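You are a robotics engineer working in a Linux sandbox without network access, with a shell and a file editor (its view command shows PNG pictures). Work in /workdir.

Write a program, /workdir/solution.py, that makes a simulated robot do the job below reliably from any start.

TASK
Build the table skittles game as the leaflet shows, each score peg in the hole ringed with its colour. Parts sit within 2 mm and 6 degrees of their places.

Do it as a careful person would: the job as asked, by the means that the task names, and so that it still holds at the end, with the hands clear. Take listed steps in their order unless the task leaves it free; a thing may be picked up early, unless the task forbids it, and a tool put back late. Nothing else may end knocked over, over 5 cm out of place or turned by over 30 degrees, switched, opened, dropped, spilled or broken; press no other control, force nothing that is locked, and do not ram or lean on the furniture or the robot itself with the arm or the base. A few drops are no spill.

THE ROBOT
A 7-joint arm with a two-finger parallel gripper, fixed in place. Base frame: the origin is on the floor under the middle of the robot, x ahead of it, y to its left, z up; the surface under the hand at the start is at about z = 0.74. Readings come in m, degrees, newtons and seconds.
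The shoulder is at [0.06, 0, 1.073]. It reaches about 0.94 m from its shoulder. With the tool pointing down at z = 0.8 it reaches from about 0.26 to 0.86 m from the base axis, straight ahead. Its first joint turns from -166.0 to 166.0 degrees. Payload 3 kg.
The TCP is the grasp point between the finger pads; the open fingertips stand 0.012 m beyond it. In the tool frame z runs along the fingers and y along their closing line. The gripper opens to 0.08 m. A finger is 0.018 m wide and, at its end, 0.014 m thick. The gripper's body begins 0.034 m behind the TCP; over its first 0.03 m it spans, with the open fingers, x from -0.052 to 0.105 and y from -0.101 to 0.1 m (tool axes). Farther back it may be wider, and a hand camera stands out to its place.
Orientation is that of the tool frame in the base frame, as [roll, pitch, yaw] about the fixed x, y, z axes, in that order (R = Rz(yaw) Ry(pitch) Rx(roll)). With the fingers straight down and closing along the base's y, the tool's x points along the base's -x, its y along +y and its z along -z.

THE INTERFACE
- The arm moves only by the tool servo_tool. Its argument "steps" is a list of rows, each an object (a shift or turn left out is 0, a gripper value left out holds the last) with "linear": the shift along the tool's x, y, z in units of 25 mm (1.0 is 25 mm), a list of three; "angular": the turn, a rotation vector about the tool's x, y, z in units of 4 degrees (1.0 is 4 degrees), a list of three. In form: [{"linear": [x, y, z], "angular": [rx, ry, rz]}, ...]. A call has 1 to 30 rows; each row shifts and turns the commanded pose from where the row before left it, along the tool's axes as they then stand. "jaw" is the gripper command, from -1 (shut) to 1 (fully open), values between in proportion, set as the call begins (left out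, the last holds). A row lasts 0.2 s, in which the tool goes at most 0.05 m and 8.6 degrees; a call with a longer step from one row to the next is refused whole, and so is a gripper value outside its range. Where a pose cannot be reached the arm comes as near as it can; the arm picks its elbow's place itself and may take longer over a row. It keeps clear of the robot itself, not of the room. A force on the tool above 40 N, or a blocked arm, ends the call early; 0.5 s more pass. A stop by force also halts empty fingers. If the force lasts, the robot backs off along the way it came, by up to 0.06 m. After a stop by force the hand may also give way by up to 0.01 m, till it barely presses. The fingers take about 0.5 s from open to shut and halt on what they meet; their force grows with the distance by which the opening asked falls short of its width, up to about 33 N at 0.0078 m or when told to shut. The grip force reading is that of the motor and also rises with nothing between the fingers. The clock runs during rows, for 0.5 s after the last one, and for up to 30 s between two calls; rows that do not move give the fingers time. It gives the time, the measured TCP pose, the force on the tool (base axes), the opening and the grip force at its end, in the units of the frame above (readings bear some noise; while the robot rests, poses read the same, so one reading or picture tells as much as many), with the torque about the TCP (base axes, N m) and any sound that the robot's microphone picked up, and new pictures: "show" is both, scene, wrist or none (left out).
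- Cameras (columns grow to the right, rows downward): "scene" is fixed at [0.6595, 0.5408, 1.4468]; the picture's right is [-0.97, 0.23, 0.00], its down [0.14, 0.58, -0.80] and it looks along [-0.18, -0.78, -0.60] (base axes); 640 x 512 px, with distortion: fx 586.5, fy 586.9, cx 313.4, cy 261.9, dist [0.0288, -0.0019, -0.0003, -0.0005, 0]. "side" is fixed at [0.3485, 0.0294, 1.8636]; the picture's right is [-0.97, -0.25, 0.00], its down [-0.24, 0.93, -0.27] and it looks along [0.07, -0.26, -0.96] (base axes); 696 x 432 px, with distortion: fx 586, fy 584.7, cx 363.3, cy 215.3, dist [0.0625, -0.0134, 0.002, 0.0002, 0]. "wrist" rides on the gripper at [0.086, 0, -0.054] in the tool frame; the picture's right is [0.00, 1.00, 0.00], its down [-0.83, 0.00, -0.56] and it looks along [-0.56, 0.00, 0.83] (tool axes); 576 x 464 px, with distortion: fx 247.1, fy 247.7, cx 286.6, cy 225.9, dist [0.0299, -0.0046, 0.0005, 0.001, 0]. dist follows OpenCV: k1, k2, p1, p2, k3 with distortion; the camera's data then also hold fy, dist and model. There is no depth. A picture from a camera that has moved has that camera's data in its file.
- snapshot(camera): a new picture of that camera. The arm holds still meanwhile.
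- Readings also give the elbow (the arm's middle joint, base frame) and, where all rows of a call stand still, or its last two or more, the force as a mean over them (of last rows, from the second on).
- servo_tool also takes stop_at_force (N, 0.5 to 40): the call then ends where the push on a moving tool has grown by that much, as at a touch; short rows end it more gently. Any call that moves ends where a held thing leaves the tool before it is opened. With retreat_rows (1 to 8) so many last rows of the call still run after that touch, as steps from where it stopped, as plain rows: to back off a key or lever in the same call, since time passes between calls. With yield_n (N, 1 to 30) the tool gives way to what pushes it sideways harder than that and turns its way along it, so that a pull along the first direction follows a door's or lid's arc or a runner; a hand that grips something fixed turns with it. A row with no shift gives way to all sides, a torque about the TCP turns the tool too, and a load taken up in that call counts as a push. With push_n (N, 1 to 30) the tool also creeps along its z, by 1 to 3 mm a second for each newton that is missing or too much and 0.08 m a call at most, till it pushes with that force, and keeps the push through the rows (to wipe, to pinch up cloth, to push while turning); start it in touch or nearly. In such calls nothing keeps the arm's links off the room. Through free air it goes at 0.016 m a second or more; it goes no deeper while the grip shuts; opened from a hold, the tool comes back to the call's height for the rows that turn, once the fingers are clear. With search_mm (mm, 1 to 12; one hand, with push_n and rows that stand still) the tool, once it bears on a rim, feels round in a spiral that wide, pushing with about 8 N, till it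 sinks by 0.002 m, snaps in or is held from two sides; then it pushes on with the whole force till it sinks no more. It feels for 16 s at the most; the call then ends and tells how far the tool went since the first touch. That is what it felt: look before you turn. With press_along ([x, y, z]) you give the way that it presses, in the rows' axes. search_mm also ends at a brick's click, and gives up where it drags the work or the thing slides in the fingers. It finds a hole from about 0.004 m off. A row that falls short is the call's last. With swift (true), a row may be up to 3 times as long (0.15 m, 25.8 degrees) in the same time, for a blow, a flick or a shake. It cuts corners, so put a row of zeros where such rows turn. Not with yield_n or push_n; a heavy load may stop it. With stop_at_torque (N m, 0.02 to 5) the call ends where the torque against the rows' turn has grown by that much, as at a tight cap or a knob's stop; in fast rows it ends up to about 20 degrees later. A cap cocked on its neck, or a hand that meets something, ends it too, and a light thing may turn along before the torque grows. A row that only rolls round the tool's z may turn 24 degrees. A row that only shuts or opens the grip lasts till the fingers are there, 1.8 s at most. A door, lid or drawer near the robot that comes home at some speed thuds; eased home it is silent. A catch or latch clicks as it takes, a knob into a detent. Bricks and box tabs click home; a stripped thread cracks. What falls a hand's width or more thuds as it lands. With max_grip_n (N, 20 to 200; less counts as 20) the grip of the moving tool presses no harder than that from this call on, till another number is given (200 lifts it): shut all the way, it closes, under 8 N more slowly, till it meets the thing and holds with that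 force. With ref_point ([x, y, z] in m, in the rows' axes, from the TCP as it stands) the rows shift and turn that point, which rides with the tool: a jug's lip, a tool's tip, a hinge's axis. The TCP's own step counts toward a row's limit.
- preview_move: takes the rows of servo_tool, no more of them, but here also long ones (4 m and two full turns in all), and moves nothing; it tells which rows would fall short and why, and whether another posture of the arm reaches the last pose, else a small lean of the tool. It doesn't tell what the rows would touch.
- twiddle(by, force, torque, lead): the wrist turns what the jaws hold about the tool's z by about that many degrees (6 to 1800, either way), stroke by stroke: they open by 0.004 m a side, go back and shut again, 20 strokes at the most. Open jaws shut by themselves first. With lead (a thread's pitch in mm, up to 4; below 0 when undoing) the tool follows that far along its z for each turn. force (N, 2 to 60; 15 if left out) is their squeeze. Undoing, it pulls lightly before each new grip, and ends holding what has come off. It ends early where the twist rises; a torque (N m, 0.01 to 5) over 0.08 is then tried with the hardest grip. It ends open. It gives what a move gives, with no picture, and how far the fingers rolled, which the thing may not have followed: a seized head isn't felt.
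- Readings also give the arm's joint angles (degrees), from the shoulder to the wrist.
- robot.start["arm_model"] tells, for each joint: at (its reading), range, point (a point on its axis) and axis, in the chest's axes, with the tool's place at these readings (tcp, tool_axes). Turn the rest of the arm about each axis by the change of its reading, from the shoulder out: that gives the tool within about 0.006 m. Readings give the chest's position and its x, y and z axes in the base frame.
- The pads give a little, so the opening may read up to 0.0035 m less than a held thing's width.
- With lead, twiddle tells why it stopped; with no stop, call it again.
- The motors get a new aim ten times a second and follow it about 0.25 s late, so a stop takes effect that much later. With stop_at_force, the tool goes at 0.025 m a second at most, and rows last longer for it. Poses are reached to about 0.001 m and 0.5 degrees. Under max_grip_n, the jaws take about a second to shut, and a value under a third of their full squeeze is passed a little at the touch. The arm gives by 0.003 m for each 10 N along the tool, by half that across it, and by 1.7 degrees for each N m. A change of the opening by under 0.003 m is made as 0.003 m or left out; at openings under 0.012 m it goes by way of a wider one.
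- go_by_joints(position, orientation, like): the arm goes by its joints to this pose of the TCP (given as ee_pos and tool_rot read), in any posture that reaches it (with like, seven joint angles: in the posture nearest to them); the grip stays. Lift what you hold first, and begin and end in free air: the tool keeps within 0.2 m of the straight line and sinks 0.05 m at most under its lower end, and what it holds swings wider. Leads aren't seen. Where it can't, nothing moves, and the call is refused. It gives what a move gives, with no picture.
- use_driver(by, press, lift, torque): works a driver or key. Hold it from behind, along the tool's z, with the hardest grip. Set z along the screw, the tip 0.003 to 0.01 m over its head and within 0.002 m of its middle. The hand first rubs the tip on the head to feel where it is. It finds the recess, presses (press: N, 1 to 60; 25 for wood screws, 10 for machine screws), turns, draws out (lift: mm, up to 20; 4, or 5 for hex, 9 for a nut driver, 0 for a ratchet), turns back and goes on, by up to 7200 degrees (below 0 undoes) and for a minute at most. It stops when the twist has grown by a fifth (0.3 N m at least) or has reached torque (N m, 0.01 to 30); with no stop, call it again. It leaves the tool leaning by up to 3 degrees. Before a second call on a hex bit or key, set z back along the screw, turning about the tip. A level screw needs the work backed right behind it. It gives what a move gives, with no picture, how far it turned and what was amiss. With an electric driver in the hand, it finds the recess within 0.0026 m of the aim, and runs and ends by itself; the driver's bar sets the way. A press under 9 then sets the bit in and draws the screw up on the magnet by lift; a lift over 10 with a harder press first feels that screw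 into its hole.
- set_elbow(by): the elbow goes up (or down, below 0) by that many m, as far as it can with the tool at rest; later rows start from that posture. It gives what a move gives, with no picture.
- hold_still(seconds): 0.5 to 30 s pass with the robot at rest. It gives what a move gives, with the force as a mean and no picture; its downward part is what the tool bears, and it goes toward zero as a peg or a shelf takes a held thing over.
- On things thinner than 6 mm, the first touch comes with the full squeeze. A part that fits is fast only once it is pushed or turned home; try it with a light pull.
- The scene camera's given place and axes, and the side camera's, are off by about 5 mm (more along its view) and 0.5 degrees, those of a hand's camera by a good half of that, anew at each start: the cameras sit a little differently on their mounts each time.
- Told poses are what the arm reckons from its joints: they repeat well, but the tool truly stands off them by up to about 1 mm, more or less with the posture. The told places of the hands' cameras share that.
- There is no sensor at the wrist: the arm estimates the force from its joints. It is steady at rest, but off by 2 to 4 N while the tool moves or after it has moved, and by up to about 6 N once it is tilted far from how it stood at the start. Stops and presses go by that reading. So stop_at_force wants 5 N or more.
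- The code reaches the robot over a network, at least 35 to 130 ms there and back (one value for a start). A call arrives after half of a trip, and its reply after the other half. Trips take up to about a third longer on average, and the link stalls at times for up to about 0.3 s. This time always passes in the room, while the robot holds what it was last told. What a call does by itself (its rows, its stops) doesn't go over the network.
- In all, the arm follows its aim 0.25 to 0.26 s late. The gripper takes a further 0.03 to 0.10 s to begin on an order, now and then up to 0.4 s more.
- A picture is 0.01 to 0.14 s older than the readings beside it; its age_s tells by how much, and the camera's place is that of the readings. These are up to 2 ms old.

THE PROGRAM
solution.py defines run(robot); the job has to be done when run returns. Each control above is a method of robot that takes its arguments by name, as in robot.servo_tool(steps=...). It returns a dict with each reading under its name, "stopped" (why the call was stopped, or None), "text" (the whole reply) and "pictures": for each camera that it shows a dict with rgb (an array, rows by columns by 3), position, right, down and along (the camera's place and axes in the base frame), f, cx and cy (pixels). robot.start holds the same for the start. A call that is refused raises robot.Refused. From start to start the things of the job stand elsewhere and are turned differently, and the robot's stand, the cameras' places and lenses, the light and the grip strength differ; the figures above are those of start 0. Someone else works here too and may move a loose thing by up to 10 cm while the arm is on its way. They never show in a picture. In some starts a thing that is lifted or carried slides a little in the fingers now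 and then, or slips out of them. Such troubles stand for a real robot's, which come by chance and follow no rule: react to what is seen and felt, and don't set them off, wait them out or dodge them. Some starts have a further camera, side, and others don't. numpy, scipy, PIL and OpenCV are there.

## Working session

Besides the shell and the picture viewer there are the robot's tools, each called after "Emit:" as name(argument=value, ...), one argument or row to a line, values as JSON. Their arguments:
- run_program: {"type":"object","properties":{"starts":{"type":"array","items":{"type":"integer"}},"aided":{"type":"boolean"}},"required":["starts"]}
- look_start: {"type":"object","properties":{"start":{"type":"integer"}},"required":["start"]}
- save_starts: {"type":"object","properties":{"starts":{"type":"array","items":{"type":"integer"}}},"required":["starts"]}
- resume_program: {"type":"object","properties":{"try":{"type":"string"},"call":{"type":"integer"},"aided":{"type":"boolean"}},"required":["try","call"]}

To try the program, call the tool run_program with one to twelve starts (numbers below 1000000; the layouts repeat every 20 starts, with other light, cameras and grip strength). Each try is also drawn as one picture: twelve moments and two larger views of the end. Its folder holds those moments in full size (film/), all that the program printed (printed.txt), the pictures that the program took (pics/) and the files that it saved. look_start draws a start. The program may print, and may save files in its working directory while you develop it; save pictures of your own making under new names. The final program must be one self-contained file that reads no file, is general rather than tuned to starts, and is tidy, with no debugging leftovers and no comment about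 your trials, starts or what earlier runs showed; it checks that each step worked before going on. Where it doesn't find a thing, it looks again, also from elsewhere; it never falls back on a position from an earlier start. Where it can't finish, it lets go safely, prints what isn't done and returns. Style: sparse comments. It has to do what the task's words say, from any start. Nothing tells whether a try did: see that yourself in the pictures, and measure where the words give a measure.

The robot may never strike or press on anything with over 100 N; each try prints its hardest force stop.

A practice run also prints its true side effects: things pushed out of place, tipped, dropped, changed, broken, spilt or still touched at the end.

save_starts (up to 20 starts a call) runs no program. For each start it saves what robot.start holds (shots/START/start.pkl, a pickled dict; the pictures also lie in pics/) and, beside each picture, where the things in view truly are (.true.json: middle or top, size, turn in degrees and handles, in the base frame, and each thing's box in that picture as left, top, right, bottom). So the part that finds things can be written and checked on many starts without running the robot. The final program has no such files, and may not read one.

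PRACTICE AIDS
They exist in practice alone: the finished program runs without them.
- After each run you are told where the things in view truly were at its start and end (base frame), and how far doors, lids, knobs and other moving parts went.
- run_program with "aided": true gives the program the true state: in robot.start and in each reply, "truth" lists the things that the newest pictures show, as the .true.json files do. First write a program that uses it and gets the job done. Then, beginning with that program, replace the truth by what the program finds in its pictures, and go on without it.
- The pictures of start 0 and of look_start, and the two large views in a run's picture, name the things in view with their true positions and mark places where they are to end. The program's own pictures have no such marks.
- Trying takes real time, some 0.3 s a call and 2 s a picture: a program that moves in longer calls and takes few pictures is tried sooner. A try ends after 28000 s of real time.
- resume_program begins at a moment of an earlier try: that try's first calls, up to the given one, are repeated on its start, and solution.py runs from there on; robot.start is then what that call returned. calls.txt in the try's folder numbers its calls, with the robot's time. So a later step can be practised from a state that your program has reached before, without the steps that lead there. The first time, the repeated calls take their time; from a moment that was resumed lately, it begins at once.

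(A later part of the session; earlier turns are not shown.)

```bash
cd /workdir; cat dev/src/f_plan.py
```

```text
# ---------------------------------------------------------------- planning

# A grip is the tool's pose in the part's frame. A stance is where the tool takes or leaves a part.
Grip = namedtuple("Grip", "pose width pitch cost")
Stance = namedtuple("Stance", "cost part_pose tool opening")
Move = namedtuple("Move", "cost part grip start targets seat")


def hand_gap(points, opening):
    """How far points, given in the tool frame, are from the hand."""
    boxes = hand_boxes(opening)
    x, y, z = abs(points[:, 0]), abs(points[:, 1]), points[:, 2]
    groups = ((x < 21) & (y < opening / 2 + 37) & (z > -44) & (z < 22), boxes[:6]), \
             ((x < 118) & (y < 112) & (z < -24), boxes[6:])
    return min(box_distance(points[near, None], b[:, 0], b[:, 1]).min(initial=10) for near, b in groups)


def hand_points(opening):
    return np.vstack([box_edges(low, high, 30) for low, high in hand_boxes(opening)])


def hand_corners(opening):
    return np.vstack([corners(*box) for box in hand_boxes(opening)])


def is_aloft(points):
    return (points[..., 2] - over(points, *MAT) * MAT_TOP).min(-1) > 0.6


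def with_shadow(points):
    """The points and what lies below them, which a hand coming straight down cannot reach."""
    points = np.vstack([points] + [points[k::2] - Z * d for k, d in enumerate((9, 20))])
    return points[points[:, 2] > 0]


def list_grips(name):
    """The ways to hold a kind of part. At pitch 0 the hand is straight above it as it stands."""
    shape = KINDS[name].shape
    pitches = (0, 12, 25, 35, 45, 55, 65, 78, 90, 112, 124, 135)
    # Each way gives a point, the closing line, the width, the approach at pitch 0, the side to
    # which the hand tips, how far the pads may sit toward that side, and a cost.
    if name.endswith("rail"):
        along = [(0, 0), (25, 1.5), (shape.high[0] - 35, 2), (shape.high[0] - 16, 2.5)]
        ways = [((x, 0, z), Y, 8, -Z, X, [0], cost + abs(z - 21) / 7) for x, cost in along for z in (21, 15)]
        ways += [((x, y, 14), Z, 28, -Y, X, [0], cost + y / 2) for x, cost in along for y in (8.7, 10.5, 11.8, 13)]
    elif name == "post":
        ways = [((0, 0, z), np.cross(side, Z), 22, -Z, side, (0, 3, 5.5), abs(z - 36) / 8)
                for z in (36, 44, 26, 12) for side in (X, Y, -X, -Y)]
    else:
        head = 0.905 * shape.height - 1.9
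        places = {TOP: [(45, 10, 0), (50, 10, 1.5), (41, 10, 1.5), (20.6, 34, 5)],
                  PEG: [(46, 12, 0), (52.5, 12, 1), (32, 12, 3)]}
        places = places.get(shape, [(head, 15, 0), (0.33 * shape.height, 20, 4)])
        ways = [((0, 0, z), X, width, -Z, Y, (0, 3, 5.5, 8, 9.5), cost) for z, width, cost in places]
    grips = []
    for (point, closing, width, down, side, offsets, cost), pitch in itertools.product(ways, pitches):
        approach = down * np.cos(np.radians(pitch)) - side * np.sin(np.radians(pitch))
        for offset, sign in itertools.product(offsets if pitch > 30 else [0], (1, -1)):
            G = frame_of(point + side * offset, approach, closing * sign)
            known = any(np.allclose(G, grip.pose) for grip in grips if grip.pitch == 0)
            if not known and hand_gap(apply(inv(G), shape.skin), width + 6) > 2.4:
                grips.append(Grip(G, width, pitch, cost + offset / 3))
    # A short part that lies along a wall can still be taken end to end.
    if not name.endswith("rail"):
        grips += [Grip(spin(Z, turn) @ frame_of((rise, 0, shape.height / 2), -X, Z * sign), shape.height, 180, 12)
                  for turn in range(0, 1 if shape.round else 360, 15) for rise in (4, 8) for sign in (1, -1)]
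    return grips


GRIPS = {name: list_grips(name) for name in KINDS}


def next_rests(part):
    """Ways to set a part down, with their costs: nearer to standing, or else as it lies now."""
    if part.name.endswith("rail"):
        on_end, flat, on_edge = [spin(Y, 90)], [spin(X, 90)], [np.eye(4)]
        return [[(10, on_edge)], [(10, on_end), (22, flat)], [(22, on_edge)]][abs(part.pose[2, :3]).argmax()]
    lying = [spin(X, part.rests[1]) @ spin(Z, t) for t in ((0,) if part.shape.round else (0, 90, 180, 270))]
    if part.shape in (PEG, TOP):
        return [(22, lying)]
    return [(10 if part.tilt > 30 else 22, [np.eye(4)]), (10 if part.tilt > 130 else 28, lying)]


class Bench:
    """What stands where."""

    def __init__(self):
        self.board, self.leaflet, self.seats, self.parts = np.eye(4), None, [], []
        self.tried = []  # the tool poses at which the hand has gone for a part

    def leaflet_box(self):
        if self.leaflet is None:
            return shift(-50, 150) @ LEAFLET_LEAN, np.array([-300, 0, 0]), np.array([300, 150, 305])
        return self.leaflet, np.subtract(LEAFLET[0], 8), np.add(LEAFLET[1], 8)

    def fixtures(self):
        return [(np.eye(4), *box) for box in (HOLDER, *RACK, *SIDE_BOARDS, CLOTH)] + [
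            (self.board, BOARD.low, BOARD.high), self.leaflet_box()]

    def loose(self):
        return [part for part in self.parts if part.seat is None]

    def missing(self):
        """How many parts of each kind have no known place."""
        return Counter({name: kind.count for name, kind in KINDS.items()}) - Counter(p.name for p in self.parts)

    def seat_pose(self, seat):
        return self.board @ self.seats[seat].pose

    def move_board(self, T):
        self.board = T
        for part in self.parts:
            if part.seat is not None:
                part.pose = self.seat_pose(part.seat)

    def strays(self):
        """The loose parts that lie on the board, the uppermost first."""
        return sorted((p for p in self.loose() if over(apply(inv(self.board), p.skin), BOARD.low, BOARD.high).any()),
                      key=lambda p: -p.middle[2])

    def standing_near(self, part, gap=35):
        """The seated skittles, pegs and top near this part."""
        return [p for p in self.parts if p.seat is not None and p.shape.round and p is not part and p.gap(part) < gap]

    def air_is_clear(self, poses, held=None, hold=None):
        """Whether the hand, with what it holds, passes over all parts and by the leaflet."""
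        points = hand_points(80)
        if held:
            points = np.vstack([points, apply(hold, held.shape.skin[::5])])
        points = np.vstack([apply(T, points) for T in poses])
        top = max([75] + [p.skin[:, 2].max() for p in self.parts if p is not held])
        T, low, high = self.leaflet_box()
        return points[:, 2].min() > top + 14 and box_distance(apply(inv(T), points), low, high).min() > 8


class Planner:
    """Finds how to move one part with the others where they are. The hand comes and goes straight down and up."""

    def __init__(self, arm, bench, part):
        self.arm, self.bench, self.part = arm, bench, part
        self.boxes = [(inv(T), low, high) for T, low, high in bench.fixtures()]
        others = [p for p in bench.parts if p is not part]
        self.things = np.vstack([with_shadow(p.skin) for p in others] + [
            apply(T, box_edges(low, high, 4)) for T, low, high in bench.fixtures()])
        self.points = np.vstack([self.things, box_edges(MAT[0], np.subtract(MAT[1], Z * 1.5), 4)])
        self.nearby = self.points[norm(self.points - part.middle, axis=1) < np.ptp(part.shape.skin, axis=0).max()]
        self.tree = cKDTree(self.things)
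        self.loose = [(p.middle[2], with_shadow(p.skin)) for p in others if p.seat is None]

    def is_covered(self, T, level=0):
        """Whether another loose part, its middle above level, lies in or over the part at this pose."""
        return any(z > level and self.part.shape.depth(apply(inv(T), points)).max() > 1.5 for z, points in self.loose)

    def reach_costs(self, tools, width):
        """How awkward each tool pose is for the arm; infinite if out of reach or in the table."""
        costs = np.full(len(tools), np.inf)
        lean = np.degrees(np.arccos(np.clip(-tools[:, 2, 2], -1, 1)))
        keep = np.flatnonzero((lean < 62) & (abs(tools[:, 2, 1]) < 0.37))
        points = hand_corners(width + 6) @ tools[keep, :3, :3].transpose(0, 2, 1) + tools[keep, None, :3, 3]
        keep = keep[is_aloft(points)]
        if not len(keep):
            return costs
        raised, chain = tools[keep], self.arm.chain
        raised[:, 2, 3] = np.maximum(raised[:, 2, 3] + 50, 160)
        q, reached = self.arm.solve(np.vstack([tools[keep], raised]))
        strain = (ramp(np.maximum(chain.low - q, q - chain.high), -15, 0) ** 2).sum(1) * 1.5
        strain += 3 * ramp(abs(q[:, 4]), 60, 110) + 2 * ramp(-q[:, 5], -25, -5)
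        strain = np.where(reached, strain, np.inf).reshape(2, -1).sum(0)
        _, _, axes, joints = chain.forward(q[:len(keep)])
        forearm = np.stack([joints[:, 5] + (joints[:, 3] - joints[:, 5]) * along + axes[:, 5] * aside
                            for along in (0, 0.25) for aside in (-70, 0, 70)], 1)
        forearm = apply(inv(self.arm.frame), forearm)
        room = np.minimum(self.tree.query(forearm, distance_upper_bound=100)[0], forearm[..., 2] - MAT_TOP)
        room = np.minimum(room, box_distance(apply(self.boxes[-1][0], forearm), *self.boxes[-1][1:])).min(1)
        costs[keep] = np.where(room > 62, strain + 4 * ramp(-room, -90, -62) + 1.5 * (lean[keep] / 30) ** 2, np.inf)
        return costs

    def stance(self, cost, part_pose, tool, width):
        """The stance with the opening that leaves the fingers most room, or None if there is too little."""
        points = apply(inv(tool), self.points[(abs(self.points[:, :2] - tool[:2, 3]) < 230).all(1)])
        if (box_distance(points, (-9, -width / 2, -34), (9, width / 2, 11)) < 0).any():
            return None
        points = np.vstack([points, apply(inv(tool), with_shadow(apply(part_pose, self.part.shape.skin)))])
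        best = 1.5, None
        for margin in (7, 4.5, 3):
            opening = width + 2 * margin
            hand = apply(tool, hand_corners(opening))
            if margin > best[0] and opening <= 80 and is_aloft(hand):
                gaps = [box_distance(apply(T, hand), low, high).min() for T, low, high in self.boxes]
                gaps[-2] += 1
                best = max(best, (min(hand_gap(points, opening), margin, *gaps), opening), key=lambda b: b[0])
        gap, opening = best
        return opening and Stance(cost + 12 / (gap - 0.8) - 1.9, part_pose, tool, opening)

    def stances(self, options, bound):
        """Yields the stances for (cost, part pose, tool pose, width) options while they may be under bound()."""
        costs, _, tools, widths = zip(*options)
        costs = self.reach_costs(np.array(tools), min(widths)) + costs
        for k in np.argsort(costs):
            if costs[k] >= bound():
                return
            stance = self.stance(costs[k], *options[k][1:])
            if stance and stance.cost < bound():
                yield k, stance

    def leave(self, hold, width, targets):
        """The best stance for leaving the part, held so, at one of the (cost, pose) targets."""
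        options = [(cost, T @ S, T @ S @ inv(hold), width) for cost, T in targets for S in self.part.shape.symmetries]
        best = Stance(np.inf, None, None, None)
        for _, best in self.stances(options, lambda: best.cost):
            pass
        return best

    def skews(self, tool, width):
        """Tool poses near this one from which the closing fingers swing the part square, with costs and widths."""
        for yaw in (-45, -30, -15, 0, 15, 30, 45):
            turn = about(tool[:3, 3], spin(Z, yaw))
            if not yaw or not (self.part.shape.depth(apply(inv(turn @ self.part.pose), self.nearby)) > 1).any():
                for roll in range(-27, 28, 9):
                    skewed = turn @ about(tool[:3, 3], spin(unit(np.cross(tool[:3, 1], Z)), roll)) @ tool
                    off = np.radians(np.hypot(yaw, roll))
                    yield off * 15, skewed, width / np.cos(off) + 20 * np.tan(off)

    def transfer(self, targets, pitch, askew=False):
        """The cheapest move of the part to one of the targets with a grip up to this pitch, or None."""
        part, best, ends = self.part, Move(np.inf, None, None, None, None, None), {}
        targets = [(cost, T) for cost, T in targets if not self.is_covered(T)]
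        if not targets or self.is_covered(part.pose, part.middle[2]):
            return None
        before = [T for T in self.bench.tried if part.shape.depth(apply(inv(part.pose), T[:3, 3])) > -10]
        ways, options = [], []
        for (n, grip), S in itertools.product(enumerate(GRIPS[part.name]), part.shape.symmetries):
            square = part.pose @ S @ grip.pose
            if grip.pitch > pitch or square[2, 2] > -0.45 or abs(square[2, 1]) > (0.75 if askew else 0.22):
                continue
            for cost, tool, width in self.skews(square, grip.width) if askew else [(0, square, grip.width)]:
                tried = sum(norm(tool[:3, :3] - T[:3, :3]) < 0.6 for T in before)
                ways.append(n)
                options.append((grip.cost + cost + 6 * tried, part.pose @ S, tool, width))
        if not options:
            return None
        least = min(cost for cost, _ in targets)
        for k, start in self.stances(options, lambda: best.cost - least - 1):
            n = ways[k]
            grip = GRIPS[part.name][n]
            if n not in ends:
                ends[n] = self.leave(inv(grip.pose), grip.width, targets)
            if start.cost + ends[n].cost < best.cost:
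                best = Move(start.cost + ends[n].cost, part, grip, start, targets, None)
                self.end = ends[n]  # DEV
        return best if best.part else None

    def drag(self):
        """A move that slides the part toward more room under the tips of the shut fingers, or None."""
        part, skin = self.part, self.part.skin
        boxes = [box for box in self.boxes + [(np.eye(4), *MAT)] if box[2][2] > skin[:, 2].min() + 2]
        others = [(inv(p.pose), p.shape) for p in self.bench.parts if p is not part]

        def room(way):
            return min([40] + [box_distance(apply(T, skin + way), low, high).min() for T, low, high in boxes] +
                       [-shape.depth(apply(T, skin + way)).max() for T, shape in others])

        def cost(way):
            far = norm((part.middle + way - self.arm.shoulder)[:2])
            return norm(way) / 8 + abs(far - 540) / 20 - room(way) + np.random.uniform(0, 8)

        top = skin[norm(skin - part.middle - Z * 40, axis=1).argmin()]
        top = np.r_[top[:2], skin[norm((skin - top)[:, :2], axis=1) < 12, 2].max()]
        tips = corners((-9.2, -14.3, 11.5), (9.2, 14.3, 11.5))
        along = heading(max(part.pose[:2, :3].T * np.ptp(part.shape.skin, axis=0)[:, None], key=norm))
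        tools = [hand_pose(top, along + yaw, bearing(self.arm.outward(top) - 90) * lean)
                 for lean in (0, 20, 35) for yaw in (0, 90, 180, 270)]
        tools = np.array(tools) @ shift(z=-11.5)
        tools[:, 2, 3] += [top[2] - apply(T, tips)[:, 2].min() for T in tools]
        for way in sorted((bearing(t) * s for t in range(0, 360, 20) for s in (25, 45, 70)), key=cost):
            steps = [way * share for share in (0, 0.25, 0.5, 0.75, 1)]
            if not over(skin + way, *WORKPLACE).all() or min(map(room, steps)) < min(room(0), 2) - 1.5:
                continue
            costs = self.reach_costs(tools, -6) + self.reach_costs(pose(way) @ tools, -6)
            for k in np.argsort(costs)[:np.isfinite(costs).sum()]:
                stances = [self.stance(0, pose(d) @ part.pose, pose(d + Z * 3) @ tools[k], -6) for d in steps]
                if all(stances):
                    return Move(0, part, None, stances[0], [(0, pose(way) @ part.pose)], None)
        return None

    def regrip_cost(self, T):
        """How hard it is to take the part up again from the pose T and bring it nearer to standing."""
        tilt = Part(self.part.name, T).tilt
        low, high = (0, 0) if tilt < 10 else (0, 25) if tilt < 60 else (35, 45)
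        options = [(grip.cost, T @ S, T @ S @ grip.pose, grip.width) for grip in GRIPS[self.part.name]
                   if low <= grip.pitch <= high for S in self.part.shape.symmetries[::1 + self.part.shape.round]]
        return next(self.stances(options, lambda: 25), (0, Stance(25, None, None, None)))[1].cost

    def bare_spot(self):
        """A nearby place on the mat with nothing around it."""
        x, y = np.meshgrid(np.arange(-350, 351, 20), np.arange(-135, 76, 15))
        places = np.c_[x.ravel(), y.ravel(), np.full(x.size, MAT_TOP)]
        places = places[~over(apply(inv(self.bench.board), places), BOARD.low, BOARD.high)]
        room = np.minimum(self.tree.query(places)[0], 60)
        return places[np.argmax(room - norm(places - self.arm.tool[:3, 3], axis=1) / 25)]

    def free_places(self, turns):
        """Roomy places within easy reach to set the part down turned so, as (cost, pose)."""
        shape, low = self.part.shape, np.array([-600, -260])
        free = np.ones((600, 300), np.uint8)
        cells = ((self.things[self.things[:, 2] < 130, :2] - low) / 2).astype(int)
        free[tuple(np.clip(cells, 0, (599, 299)).T)] = 0
        room = ndimage.distance_transform_edt(free) * 2
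        x, y = np.meshgrid(np.arange(-460, 461, 20), np.arange(-170, 131, 15))
        places = np.c_[x.ravel(), y.ravel(), np.zeros(x.size)]
        for board in (self.bench.board, np.eye(4)):
            places = places[~over(apply(inv(board), places), BOARD.low - 15, BOARD.high + 15)]
        effort = abs(norm((places - self.arm.shoulder)[:, :2], axis=1) - 540) / 60
        effort += norm(places - self.part.middle, axis=1) / 250 + 5 * ramp(-places[:, 1], 90, 170)
        targets = []
        for turn in turns:
            plain = shape.round and turn[2, 2] > 0.99
            for yaw in range(0, 1 if plain else 180 if self.part.name.endswith("rail") else 360, 30):
                T = resting(shape, 0, 0, 0, spin(Z, yaw) @ turn)
                skin = apply(T, shape.skin[::7])
                cells = ((places[:, None, :2] + skin[:, :2] - low) / 2).astype(int)
                gap = room[tuple(np.clip(cells, 0, (599, 299)).transpose(2, 0, 1))].min(1)
                footing = places[:, None] + (skin + unit(skin * [1, 1, 0]) * 8)
                on_mat = over(footing, *MAT)
                costs = effort + 150 / np.maximum(gap - 8, 1) + 1.5 * ~on_mat[:, 0]
                costs[(gap < 14) | (on_mat.any(1) != on_mat.all(1)) | (footing[..., 1].min(1) < -205)] = np.inf
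                for _ in range(12 if plain else 5 // len(turns) + 1):
                    k = costs.argmin()
                    if costs[k] < 30:
                        target = pose(places[k] + Z * MAT_TOP * on_mat[k, 0]) @ T
                        targets.append((costs[k] + self.regrip_cost(target), target))
                    costs[norm(places - places[k], axis=1) < 70] = np.inf
        return targets


def best_move(arm, bench, parts, seat=None):
    """The cheapest move of one of these parts, to the seat if it fits there or else to a free place."""
    ways = []
    for part in parts:
        planner = Planner(arm, bench, part)
        ways += [(extra + 30 * askew, planner, turns, None, 180, askew) for extra, turns in next_rests(part)
                 for askew in range(1 if bench.standing_near(part) else 2)]
        if seat and part.name == seat.name and part.seat is None:
            steep = 8 if part.shape in (PEG, TOP) else 25
            ways += [(extra, planner, None, seat, pitch, False) for extra, pitch in ((0, 0), (4, 25), (steep, 90))]
        if part.shape is PEG and part.tilt > 30:
            # A peg cannot stand on the mat, but it can in the top's hole while it is taken anew.
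            ways.append((10, planner, None, Seat(part.name, shift(*TOP_HOLE, 17), 10), 90, False))
    best, least = None, np.inf
    for extra, planner, turns, goal, pitch, askew in sorted(ways, key=lambda way: way[0]):
        if extra >= least:
            break
        targets = [(0, bench.board @ goal.pose)] if goal else planner.free_places(turns)
        move = planner.transfer(targets, pitch, askew)
        if move and extra + move.cost < least:
            best, least = move._replace(seat=goal), extra + move.cost
            best_move.end = planner.end  # DEV
    return best


def is_in_reach(arm, bench, seat):
    """Whether the hand can come down to this seat with the board where it lies."""
    part = Part(bench.seats[seat].name, bench.seat_pose(seat))
    planner = Planner(arm, bench, part)
    return any(planner.leave(inv(grip.pose), grip.width, [(0, part.pose)]).tool is not None
               for grip in GRIPS[part.name] if grip.pitch <= 12)


def board_move(arm, bench):
    """A move that draws the board toward the middle of the mat by one of its posts or rails, or None."""
    offset, ways = bench.board[:3, 3], []
    for handle in bench.parts:
        if handle.seat is not None and not handle.shape.round:
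            # Drawn along a line through its middle, the board does not turn.
            line = unit((handle.middle - offset) * [1, 1, 0])
            ways += [(handle, -line * (line @ offset) * share) for share in (1, 0.5)]
    things = np.vstack([p.skin for p in bench.loose()] + [box_edges(*box, 4) for box in (HOLDER, *RACK)])
    for handle, way in sorted(ways, key=lambda w: -norm(w[1])):
        if norm(way) > 5 and not over(apply(inv(bench.board), things - way), BOARD.low - 3, BOARD.high + 3).any():
            move = Planner(arm, bench, handle).transfer([(0, pose(way) @ handle.pose)], 25)
            if move:
                return move
    return None


def blockers(arm, bench, stray):
    """The seated parts that have to go before a part which has fallen among them can be taken."""
    standing, cleared = bench.standing_near(stray, np.inf), copy(bench)
    cleared.parts = [p for p in bench.parts if p not in standing]
    move = best_move(arm, cleared, [stray]) if standing else None
    return [p for p in standing if move and hand_gap(apply(inv(move.start.tool), with_shadow(p.skin)),
                                                     move.start.opening) < 3] or bench.standing_near(stray)
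```

```bash
cd /workdir; cat dev/src/d_parts.py dev/src/e_arm.py
```

```text
# ---------------------------------------------------------------- finding the parts

class Part:
    def __init__(self, name, T):
        self.name, self.pose = name, T
        _, self.shape, self.tint, self.rests = KINDS[name]
        self.met = self.quality = 0.0  # the share of its edges that a fit found; that times its colour's cover
        self.seat = None  # the number of its seat, once it is there
        self.inspected = False  # whether it has been seen from close by where it now is
        self.doubts = 0  # how often a picture from above has not shown it there

    @property
    def middle(self):
        return apply(self.pose, self.shape.middle)

    @property
    def skin(self):
        return apply(self.pose, self.shape.skin)

    @property
    def tilt(self):
        """How far it is tipped from standing as it does in the game."""
        return min(angle((self.pose @ S)[:3, 2], Z) for S in self.shape.symmetries[:4])

    @property
    def is_tricky(self):
        """Whether pictures from afar tell too little to take it by."""
        return self.name == "post" or self.tilt > 0.5 or self.quality < 0.45

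    def gap(self, other):
        return cKDTree(self.skin).query(other.skin)[0].min()

    def apart(self, T):
        """How far its surface would move on going to the pose T."""
        points = self.shape.middle * [[0], [2]] if self.shape.round else self.shape.hulls[0]
        return min(norm(apply(T @ S, points) - apply(self.pose, points), axis=1).max()
                   for S in self.shape.symmetries[:4])

    def overlaps(self, other):
        core = (self.shape.skin - self.shape.middle) * 0.8 + self.shape.middle
        inside = other.shape.depth(apply(inv(other.pose) @ self.pose, core)) > 0
        return inside.mean() > 0.1 or norm(self.middle - other.middle) < 8

    def masks(self, views, others):
        return [v.clear_of(self.middle, [(p.shape, p.pose) for p in others if p is not self])
                for v in views]

    def cover(self, view, mask):
        """How much of the part's place shows its colour, and how much of that place is in view."""
        core = self.shape.skin[::3]
        core = core - unit((core - self.shape.middle) * [1, 1, 0.5]) * 2
        uv = view.pixels(apply(self.pose, core))
        seen = view.at(mask, uv) > 0
        return view.at(view.likeness(self.tint), uv)[seen].sum() / 255 / max(seen.sum(), 1), seen.mean()

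    def covers(self, views, others):
        """The cover in each view that has most of the part's place in sight."""
        return [cover for cover, seen in map(self.cover, views, self.masks(views, others)) if seen > 0.6]

    def is_there(self, views, others):
        """Whether the views show the part at its pose."""
        found = Part(self.name, self.pose)
        found.refit(views, (2, 2, 1, 2, 2, 2), (4, 3, 2, 1.5), [p for p in others if p is not self])
        NOTE.append("%s(%.1f q%.2f m%.2f)" % (self.name[:2], self.apart(found.pose), found.quality, found.met))  # DEV
        return found.met > 0.43 and self.apart(found.pose) < 4

    def best_views(self, views, count):
        """Near views that show the part from differing sides."""
        views = [v for v in views if (v.at(v.free, v.pixels(self.skin[::7])) > 0).mean() > 0.6]
        worth = np.array([1 / norm(v.eye - self.middle) for v in views])
        rays = np.array([unit(v.eye - self.middle) for v in views])
        chosen = []
        for _ in range(min(count, len(views))):
            k = worth.argmax()
            chosen.append(views[k])
            worth *= 0.5 + 0.5 * ramp(norm(rays - rays[k], axis=1), 0, 0.6)
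            worth[k] = 0
        return chosen

    def refit(self, views, sigma, reaches, others=(), axes=None):
        """Fits the pose to the views; sigma is the prior spread along and about the axes."""
        T, masks = self.pose, self.masks(views, others)
        axes = pose(self.middle) if axes is None else axes
        free, back = np.flatnonzero(sigma), inv(axes) @ T

        def moved(x):
            return axes @ motion(np.bincount(free, x, 6)) @ back

        x, met, count = fit(self.shape, views, lambda x, v: v.inverse @ moved(x),
                            np.array(sigma)[free], reaches, masks, self.tint)
        self.pose = moved(x)
        cover = np.array([self.cover(v, m)[0] for v, m in zip(views, masks)])
        self.quality = (met * cover) @ count / max(count.sum(), 40)
        self.met = met @ count / max(count.sum(), 1)
        return self.quality

    def converge(self, views, others, board):
        """Fits a roughly known pose, starting afresh from poses nearby while the fit is poor."""
        views, first, middle = self.best_views(views, 5), self.pose, self.middle
        yaw = 4 if self.tint == "rail" else 30
        starts = [about(middle, spin(Z, turn)) @ first for turn in (0, yaw, -yaw)]
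        if self.tint == "rail":
            starts += [first @ about(self.shape.middle, spin(X, roll)) for roll in (25, -25)]
        if self.shape.round and 75 < self.tilt < 105:
            starts += [about(middle, spin(Z, turn)) @ first @ shift(z=along)
                       for turn, along in ((180, 0), (180, 12), (180, -12), (0, 12), (0, -12))]
        for step in (bearing(t) * 7 for t in range(0, 360, 60)):
            starts.append(pose(step + Z * (ground(middle + step, board) - ground(middle, board))) @ first)
        best = -1, first
        for k, self.pose in enumerate(starts):
            self.refit(views, (5, 5, 2.5, 4, 4, 5), (5, 3, 2), others)
            best = max(best, (self.quality, self.pose), key=lambda b: b[0])
            if best[0] > 0.55 or (k == 2 and best[0] < 0.12):
                break
        self.quality, self.pose = best

    def refine(self, views, others):
        if self.name == "post":
            self.find_grooves(views, others)
        self.refit(views, (3, 3, 2, 4, 4, 4), (3, 2, 1.5), others)
        self.settle()

    def settle(self, slack=2.0):
        """Puts the part exactly into the resting pose that it is near, if there is one."""
        if self.shape.round:
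            facing = spin(Z, heading(self.pose[:3, 2]) + 90)
            self.pose = pose(self.pose[:3, 3]) @ facing @ spin(X, self.tilt)
            turn = facing @ spin(X, min(self.rests, key=lambda t: abs(t - self.tilt)))
        else:
            up = max(np.vstack([self.pose[:3, :3].T, -self.pose[:3, :3].T]), key=lambda a: a[2])
            turn = swing(up, Z) @ pose((0, 0, 0), self.pose[:3, :3])
        T = resting(self.shape, *self.middle[:2], 0, turn)
        lift = self.middle[2] - apply(T, self.shape.middle)[2]
        if self.apart(shift(z=lift) @ T) < slack:
            level = min((0, MAT_TOP, BOARD_TOP), key=lambda z: abs(z - lift))
            self.pose = shift(z=level if abs(level - lift) < slack else lift) @ T

    def find_grooves(self, views, others=()):
        """Turns a post's pose to put its grooves where they show."""
        contrast, weight = np.zeros((2, len(GROOVE_PROBES)))
        for view, mask in zip(views, self.masks(views, others)):
            light = np.log(view.rgb[..., :2].mean(-1) + 0.03)
            for k, (points, normal) in enumerate(GROOVE_PROBES):
                points = apply(self.pose, points)
                facing = unit(view.eye - points[0, 0]) @ self.pose[:3, :3] @ normal
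                uv = view.pixels(points)
                if facing > 0.25 and view.at(mask, uv).all():
                    *mouth, left, right = view.at(light, uv).mean(1)
                    w = (facing * 250 / norm(view.eye - self.middle)) ** 2
                    contrast[k] += w * min(max(min(left, right) - min(mouth), max(mouth) - max(left, right)), 0.5)
                    weight[k] += w
        sign = (contrast - 0.2 * weight) / np.maximum(weight, 0.6)
        scores = [sign @ [POST.depth(apply(inv(T), points[0, 0] - normal)) < 0
                          for points, normal in GROOVE_PROBES] for T in POST_TURNS]
        self.pose = self.pose @ POST_TURNS[np.argmax(scores)]
        self.sure, self.scores = np.diff(np.sort(scores))[-1], scores  # DEV


POST_TURNS = [about(POST.middle, spin(X, flip) @ spin(Z, yaw))
              for flip in (0, 180) for yaw in (0, 90, 180, 270)]


def groove_probes():
    """Places on a post where a groove may open, as lines across its mouth and beside it, with their normal."""
    patches = [([(11, 0, z) for z in (3, 5, 7)], X), ([(11, 0, z) for z in (41, 43, 45)], X),
               ([(11, 0, z) for z in (18, 24, 30)], X),
               ([(x, 0, 48) for x in (7.5, 8, 8.5)], Z), ([(x, 0, 0) for x in (7.5, 8, 8.5)], -Z)]
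    across = Y * np.array([0, -1.5, 1.5, -3, 3, -7.6, 7.6])[:, None, None]
    return [(apply(T, line + across), T[:3, :3] @ normal) for T in POST_TURNS[:4] for line, normal in patches]


GROOVE_PROBES = groove_probes()


def spot_leaflet(views):
    """The pose of the leaflet's sheet from its lower edge, or None if it is not near the mat."""
    total, weight = 0, 0
    x, y = np.meshgrid(np.arange(-450, 450, 3.0), np.arange(128, 420, 3.0))
    for view in views:
        uv = view.pixels(np.stack([x, y, np.full_like(x, 3)], -1))
        total = total + view.at(view.likeness("paper") * view.free, uv) / 255
        weight = weight + view.at(view.free, uv)
    paper = np.float32(total / np.maximum(weight, 1))
    grid = np.stack([*np.meshgrid(*[np.arange(-240, 241, 3.0)] * 2), np.zeros((161, 161))], -1)
    best = 0.15, None
    for yaw in range(-30, 31):
        u, v, _ = np.moveaxis(apply(spin(Z, -yaw), grid), -1, 0)
        inside = (abs(u) < LEAFLET[1][0]) & (v > 0) & (v < 15)
        beside = (abs(u) < LEAFLET[1][0] + 25) & (abs(v) < 15) & ~inside
        score = cv2.filter2D(paper, -1, np.float32(inside / inside.sum() - beside / beside.sum()),
                             borderType=cv2.BORDER_CONSTANT)
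        k = np.unravel_index(score.argmax(), score.shape)
        if score[k] > best[0]:
            best = score[k], shift(x[k], y[k]) @ spin(Z, yaw) @ LEAFLET_LEAN
    spot_leaflet.score = best[0]  # DEV
    return best[1]


def evidence(views, points, tints):
    """For each material, how well all views agree on it at each height over a grid of points."""
    total = np.zeros((len(LAYERS), *points.shape[:2], len(tints) + 1), np.float32)
    for view in views:
        planes = np.dstack([view.likeness(tint) * view.free for tint in tints] + [view.free * 255])
        for k, z in enumerate(LAYERS):
            layer = np.float32(points + Z * z)
            nearness = 1 / (((layer - np.float32(view.eye)) ** 2).sum(-1, keepdims=True) / 9e4 + 0.5)
            total[k] += sample(planes, view.pixels(layer), cv2.BORDER_CONSTANT) * nearness
    share = ramp(total[..., :-1] / (total[..., -1:] + 10), 0.3, 0.85) * ramp(total[..., -1:], 100, 300)
    return {tint: np.ascontiguousarray(share[..., k]) for k, tint in enumerate(tints)}


GRID, LAYER = 3.0, 4.5
LAYERS = np.arange(LAYER / 2, 104, LAYER)
LEANS = 30, 50, 65, 80, 110


def likely_poses(shape, tilt, points, level, volume):
    """Where a shape resting at this tilt best fills the evidence, with none of it beside."""
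    length = np.ptp(shape.skin, axis=0).max()
    half = int(length / 2 / GRID + 4)
    ticks = np.arange(-half, half + 1) * GRID
    grid = np.stack(np.meshgrid(LAYERS[:16], ticks, ticks, indexing="ij")[::-1], -1)
    areas = []
    for base in np.unique(level):
        layers = volume[int(base / LAYER):]
        filled = np.nonzero((level == base) & (layers.max(0) > 0.3))
        if len(filled[0]):
            areas.append((base, layers, tuple(slice(max(v.min() - half, 0), v.max() + half + 1) for v in filled)))
    best, yaws = np.zeros((2, *level.shape), np.float32)
    span = (360 if tilt else 1) if shape.round else 90 if shape is POST and not tilt else 180
    for yaw in np.arange(0, span, 4 if length > 100 else 15):
        depth = shape.depth(apply(inv(resting(shape, 0, 0, 0, spin(Z, yaw) @ spin(X, tilt))), grid))
        inside = depth > 0.5
        beside = (depth < -3.5) & (depth > -9) & inside.any((1, 2))[:, None, None]
        kernel = np.float32(inside / inside.sum() - beside / beside.sum())
        for base, layers, box in areas:
            score = sum(cv2.filter2D(layer[box], -1, k, borderType=cv2.BORDER_CONSTANT)
                        for layer, k in zip(layers, kernel) if k.any()) * (level[box] == base)
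            yaws[box][score > best[box]] = yaw
            best[box] = np.maximum(best[box], score)
    peaks = sorted(zip(*np.nonzero((best == ndimage.maximum_filter(best, 7)) & (best > 0.15))),
                   key=lambda p: -best[p])
    return [resting(shape, *points[p][:2], level[p], spin(Z, yaws[p]) @ spin(X, tilt)) for p in peaks]


def erase(volume, points, part):
    """Takes out of the evidence what this part accounts for."""
    near = over(points, part.skin.min(0) - 4, part.skin.max(0) + 4)
    depth = part.shape.depth(apply(inv(part.pose), points[near] + Z * LAYERS[:, None, None]))
    volume[:, near] *= depth < -3


def detect(views, wanted, low, high, bench, known):
    """Finds up to the wanted number of each kind between low and high, apart from those known."""
    x, y = np.meshgrid(np.arange(low[0], high[0], GRID), np.arange(low[1], high[1], GRID))
    points = np.stack([x, y, np.zeros_like(x)], -1)
    volumes = evidence(views, points, sorted({KINDS[name].tint for name in wanted} | {"pale"}))
    level = ground(points, bench.board)
    room = np.all([box_distance(points, *box) > 3 for box in SIDE_BOARDS], axis=0)
    if bench.leaflet is not None:
        room &= box_distance(apply(inv(bench.leaflet), points), (-215, -5, -20), (215, 400, 400)) > 0
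    found = list(known)
    for name, count in wanted.items():
        _, shape, tint, rests = KINDS[name]
        choice = []
        # What is not plainly found at rest may lie close to others or lean on something.
        for tilts, cue, enough in ((rests, tint, 0.45), (rests + LEANS, "pale" if tint == "ivory" else tint, 0.2)):
            volume = volumes[cue] * room
            for part in found:
                if part.tint == tint:
                    erase(volume, points, part)
            for tilt in tilts:
                parts = [Part(name, T) for T in likely_poses(shape, tilt, points, level, volume)]
                for part in [p for p in parts if not any(map(p.overlaps, found))][:count + 3]:
                    part.converge(views, found, bench.board)
                    choice.append(part)
            for part in sorted(choice, key=lambda p: -p.quality):
                if count and part.quality > enough and not any(map(part.overlaps, found)):
                    found.append(part)
                    count -= 1
            if not count:
                break
        detect.log = getattr(detect, "log", [])[-200:] + choice  # DEV
    for part in found[len(known):]:
        part.refine(part.best_views(views, 7), found)
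    return found[len(known):]


# ---------------------------------------------------------------- the arm

DOWN = np.diag([-1.0, 1, -1, 1])


def hand_pose(place, yaw, lean=(0, 0, 0)):
    """The tool pointing down with its camera looking along the heading yaw, then leant over."""
    return motion(np.r_[place, lean]) @ spin(Z, yaw) @ DOWN


def lean_and_yaw(T):
    lean = swing(-Z, T[:3, 2])
    return twist(lean)[3:], heading(-(inv(lean) @ T)[:3, 0])


class Chain:
    """The arm's kinematics in the base frame, for many postures at once."""

    def __init__(self, start):
        model = start["arm_model"]
        chest = pose(np.array(start["chest position"]) * 1000, np.array(start["chest axes"]).T)
        self.zero = np.array(model["at"])
        self.low, self.high = np.array(model["range"], float).T + [[5, 5, 5, 23, 5, 6, 14], [-5] * 6 + [-14]]
        self.points = apply(chest, np.array(model["point"]) * 1000)
        self.axes = unit(np.array(model["axis"]) @ chest[:3, :3].T)
        self.tool = chest @ pose(np.array(model["tcp"]) * 1000, np.array(model["tool_axes"]).T)
        self.cross = np.array([np.cross(np.eye(3), a) for a in self.axes])
        self.shoulder = self.points[0]

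    def forward(self, q):
        """Tool axes, tool place, and each joint's axis and point."""
        R, p = np.tile(np.eye(3), (len(q), 1, 1)), np.zeros((len(q), 3))
        axes, points = [], []
        for t, a, o, K in zip(np.radians(q - self.zero).T, self.axes, self.points, self.cross):
            axes.append(R @ a)
            points.append(R @ o + p)
            t = t[:, None, None]
            R = R @ (np.eye(3) + np.sin(t) * K + (1 - np.cos(t)) * (K @ K))
            p = points[-1] - R @ o
        return R @ self.tool[:3, :3], R @ self.tool[:3, 3] + p, np.stack(axes, 1), np.stack(points, 1)

    def natural(self, T):
        turn = heading(T[:3, 3] - 200 * T[:3, 2] - self.shoulder)
        middle = (self.low[6] + self.high[6]) / 2
        return np.array([turn, 25, 0, 110, 0, 45, middle + wrap(turn - lean_and_yaw(T)[1] - middle)])

    def solve(self, poses):
        """Postures for these poses with the elbow up, and whether they reach them."""
        q = np.array([self.natural(T) for T in poses])
        for _ in range(24):
            q = np.clip(q, self.low, self.high)
            R, p, axes, points = self.forward(q)
            error = np.c_[(poses[:, :3, 3] - p) / 400,
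                          Rotation.from_matrix(poses[:, :3, :3] @ R.transpose(0, 2, 1)).as_rotvec()]
            J = np.concatenate([np.cross(axes, p[:, None] - points) / 400, axes], 2)
            J[:, 2] = 0
            solver = J @ inv(J.transpose(0, 2, 1) @ J + np.eye(6) * 2e-4)
            dq = np.degrees(solver @ error[..., None])[..., 0]
            q = q + dq / np.maximum(abs(dq).max(1, keepdims=True) / 20, 1)
        return q, (norm(error[:, :3], axis=1) < 1 / 400) & (norm(error[:, 3:], axis=1) < 0.006)


class Arm:
    """Moves the tool to poses in the bench frame and takes pictures."""

    def __init__(self, robot):
        self.robot, self.chain = robot, Chain(robot.start)
        self.frame = np.eye(4)
        self.read(robot.start)
        self.aim = self.reached
        self.mount = inv(self.reached) @ told_camera(robot.start["pictures"]["wrist"])
        self.lighting = None

    def read(self, reply):
        self.reply, self.seen = reply, None
        self.calls = getattr(self, "calls", -1) + 1  # DEV
        turn = Rotation.from_euler("xyz", reply["tool_rot"], degrees=True)
        self.reached = pose(np.array(reply["ee_pos"]) * 1000, turn.as_matrix())
        self.joints = np.array(reply["joint angles"])
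        self.width = reply["width"] * 1000

    @property
    def tool(self):
        return inv(self.frame) @ self.reached

    @property
    def goal(self):
        return inv(self.frame) @ self.aim

    @property  # DEV
    def force(self):  # DEV
        return np.array(self.reply.get("mean force", self.reply["wrist_force"])) @ self.frame[:3, :3]  # DEV
  # DEV
    @property
    def shoulder(self):
        return apply(inv(self.frame), self.chain.shoulder)

    def solve(self, poses):
        return self.chain.solve(self.frame @ np.array(poses))

    def follow(self, path, opening=None, look=False, rest=1, **options):
        """Runs through the poses, one row each. Returns why the arm stopped early, if it did."""
        path = [self.frame @ T for T in path]
        path += [path[-1] if path else self.aim] * rest
        if opening is not None:
            options["jaw"] = float(np.clip(opening / 40 - 1, -1, 1))
        while path:
            leg, path = [self.aim] + path[:30], path[30:]
            steps = [twist(inv(A) @ B) for A, B in zip(leg, leg[1:])]
            rows = [{"linear": (s[:3] / 25).tolist(), "angular": (s[3:] / 4).tolist()} for s in steps]
            self.read(self.robot.servo_tool(steps=rows, show="wrist" if look and not path else "none", **options))
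            self.aim, stopped = leg[-1], self.reply["stopped"]
            if stopped: NOTE.append("[%s]" % stopped[:60] if "force" not in stopped[:60] else "")  # DEV
            if stopped or "push_n" in options:
                self.aim = self.reached
                if "row's line" in (stopped or ""):
                    way = [blend(A, B, s) for A, B in zip(leg, leg[1:]) for s in np.linspace(0, 1, 21)]
                    self.aim = min(way, key=lambda T: norm(twist(inv(T) @ self.reached)))
                return stopped
        return None

    def pressing(self, force):
        """The options that make a call press straight down."""
        return {"push_n": force, "press_along": (-self.tool[2, :3]).tolist()}

    def line(self, A, B, step=40.0, yaw_turn=None):
        """Poses from A to B, at most step apart."""
        (lean_a, yaw_a), (lean_b, yaw_b) = lean_and_yaw(A), lean_and_yaw(B)
        turn = wrap(yaw_b - yaw_a) if yaw_turn is None else yaw_turn
        count = int(max(norm(B[:3, 3] - A[:3, 3]) / step, (abs(turn) + norm(lean_b - lean_a)) / 8)) + 1
        return [hand_pose(A[:3, 3] + (B[:3, 3] - A[:3, 3]) * s, yaw_a + turn * s,
                          lean_a + (lean_b - lean_a) * s) for s in np.arange(1, count + 1) / count]

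    def move(self, T, step=40.0, **options):
        return self.follow(self.line(self.goal, T, step), **options)

    def crossing(self, T, clear):
        """The lowest clear way across to above T, turning and leaning in the order that suits the wrist."""
        def way(height, turn, upright):
            first, last = (shift(z=max(height - P[2, 3], 0)) @ P for P in (self.goal, T))
            A, B = (hand_pose(P[:3, 3], lean_and_yaw(P)[1]) if u else P for P, u in zip((first, last), upright))
            nearest = min(340, *(norm((P[:3, 3] - self.shoulder)[:2]) for P in (A, B)))
            across = self.line(A, B, 35, turn)
            for P in across:
                out = (P[:3, 3] - self.shoulder) * [1, 1, 0]
                P[:3, 3] += unit(out) * max(nearest - norm(out), 0)
            return [first] + self.line(first, A) * upright[0] + across + self.line(B, last) * upright[1]

        def roughness(manner):
            q, reached = self.solve(way(160, *manner))
            return (abs(np.diff(q, axis=0, prepend=[self.joints])).max(1) ** 2).sum() + 300 * (~reached).sum()

        turn = (lean_and_yaw(T)[1] - lean_and_yaw(self.goal)[1]) % 360
        uprights = itertools.product(*(range(1 + (P[2, 2] > -0.95)) for P in (self.goal, T)))
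        manner = min(itertools.product((turn, turn - 360), uprights), key=roughness)
        for height in range(100, 400, 10):
            path = way(height, *manner)
            if clear(path):
                break
        return path

    def travel(self, T, clear, opening=None, look=False, above=0):
        """Goes up, across and down to T, or stays at least this far above T if above is given."""
        T = shift(z=above) @ T
        path = self.crossing(T, clear)
        stopped = None
        if path[0][2, 3] > self.goal[2, 3] + 1:
            stopped = self.move(path[0], 25, rest=0)
        stopped = stopped or self.follow(path[1:], opening, rest=0)
        posture = self.solve([path[-1]])[0][0]
        if not stopped and (above or not self.near(path[-1]) or abs(self.joints - posture).max() > 22):
            self.take_posture(posture)
        if above:
            T = next((P for P in (shift(z=h) @ T for h in range(0, 300, 5)) if clear([P])), path[-1])
        stopped = stopped or self.move(T, 30, look=look, rest=2)
        if stopped or not self.near(T, 3):
            print("   TRAVEL", stopped, twist(inv(T) @ self.tool), self.joints, posture)  # DEV
            raise Trouble(stopped or "the arm did not get where it was sent")

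    def take_posture(self, joints):
        """Brings the elbow back up and the tool exactly to its aim; both wander as rows add up."""
        turn = Rotation.from_matrix(self.aim[:3, :3]).as_euler("xyz", degrees=True)
        before, miss = self.joints, twist(inv(self.aim) @ self.reached)  # DEV
        try:
            self.read(self.robot.go_by_joints(position=(self.aim[:3, 3] / 1000).tolist(),
                                              orientation=turn.tolist(), like=joints.tolist()))
            if self.reply["stopped"]:
                self.aim = self.reached
                raise Trouble(self.reply["stopped"])
        except self.robot.Refused:
            print("   REFUSED", __import__("sys").exc_info()[1])  # DEV
            self.read(self.robot.set_elbow(by=0.2))
        if abs(before - joints).max() > 70 or abs(miss).max() > 4: print("   posture", miss.round(), before.round(), joints.round(), self.joints.round())  # DEV

    def near(self, T, slack=1):
        miss = twist(inv(T) @ self.tool) / slack
        return norm(miss[:3]) < 2.5 and norm(miss[3:]) < 1.5

    def view(self):
        """The hand camera's picture from the present pose."""
        if "wrist" not in self.reply["pictures"]:
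            self.follow([], look=True)
        if self.seen is None:
            log_view(self)  # DEV
            picture = self.reply["pictures"]["wrist"]
            self.seen = View(picture, self.tool @ self.mount, self.tool, self.width, self.lighting)
        return self.seen

    def sight(self, target, yaw, tilt, distance):
        """The tool pose from which the camera looks at target along this heading and tilt."""
        along = bearing(yaw) * np.sin(np.radians(tilt)) - Z * np.cos(np.radians(tilt))
        down = np.cross(along, bearing(yaw + 90))
        return frame_of(target - along * distance, along, down) @ inv(self.mount)

    def outward(self, place):
        return heading(place - self.shoulder)
```

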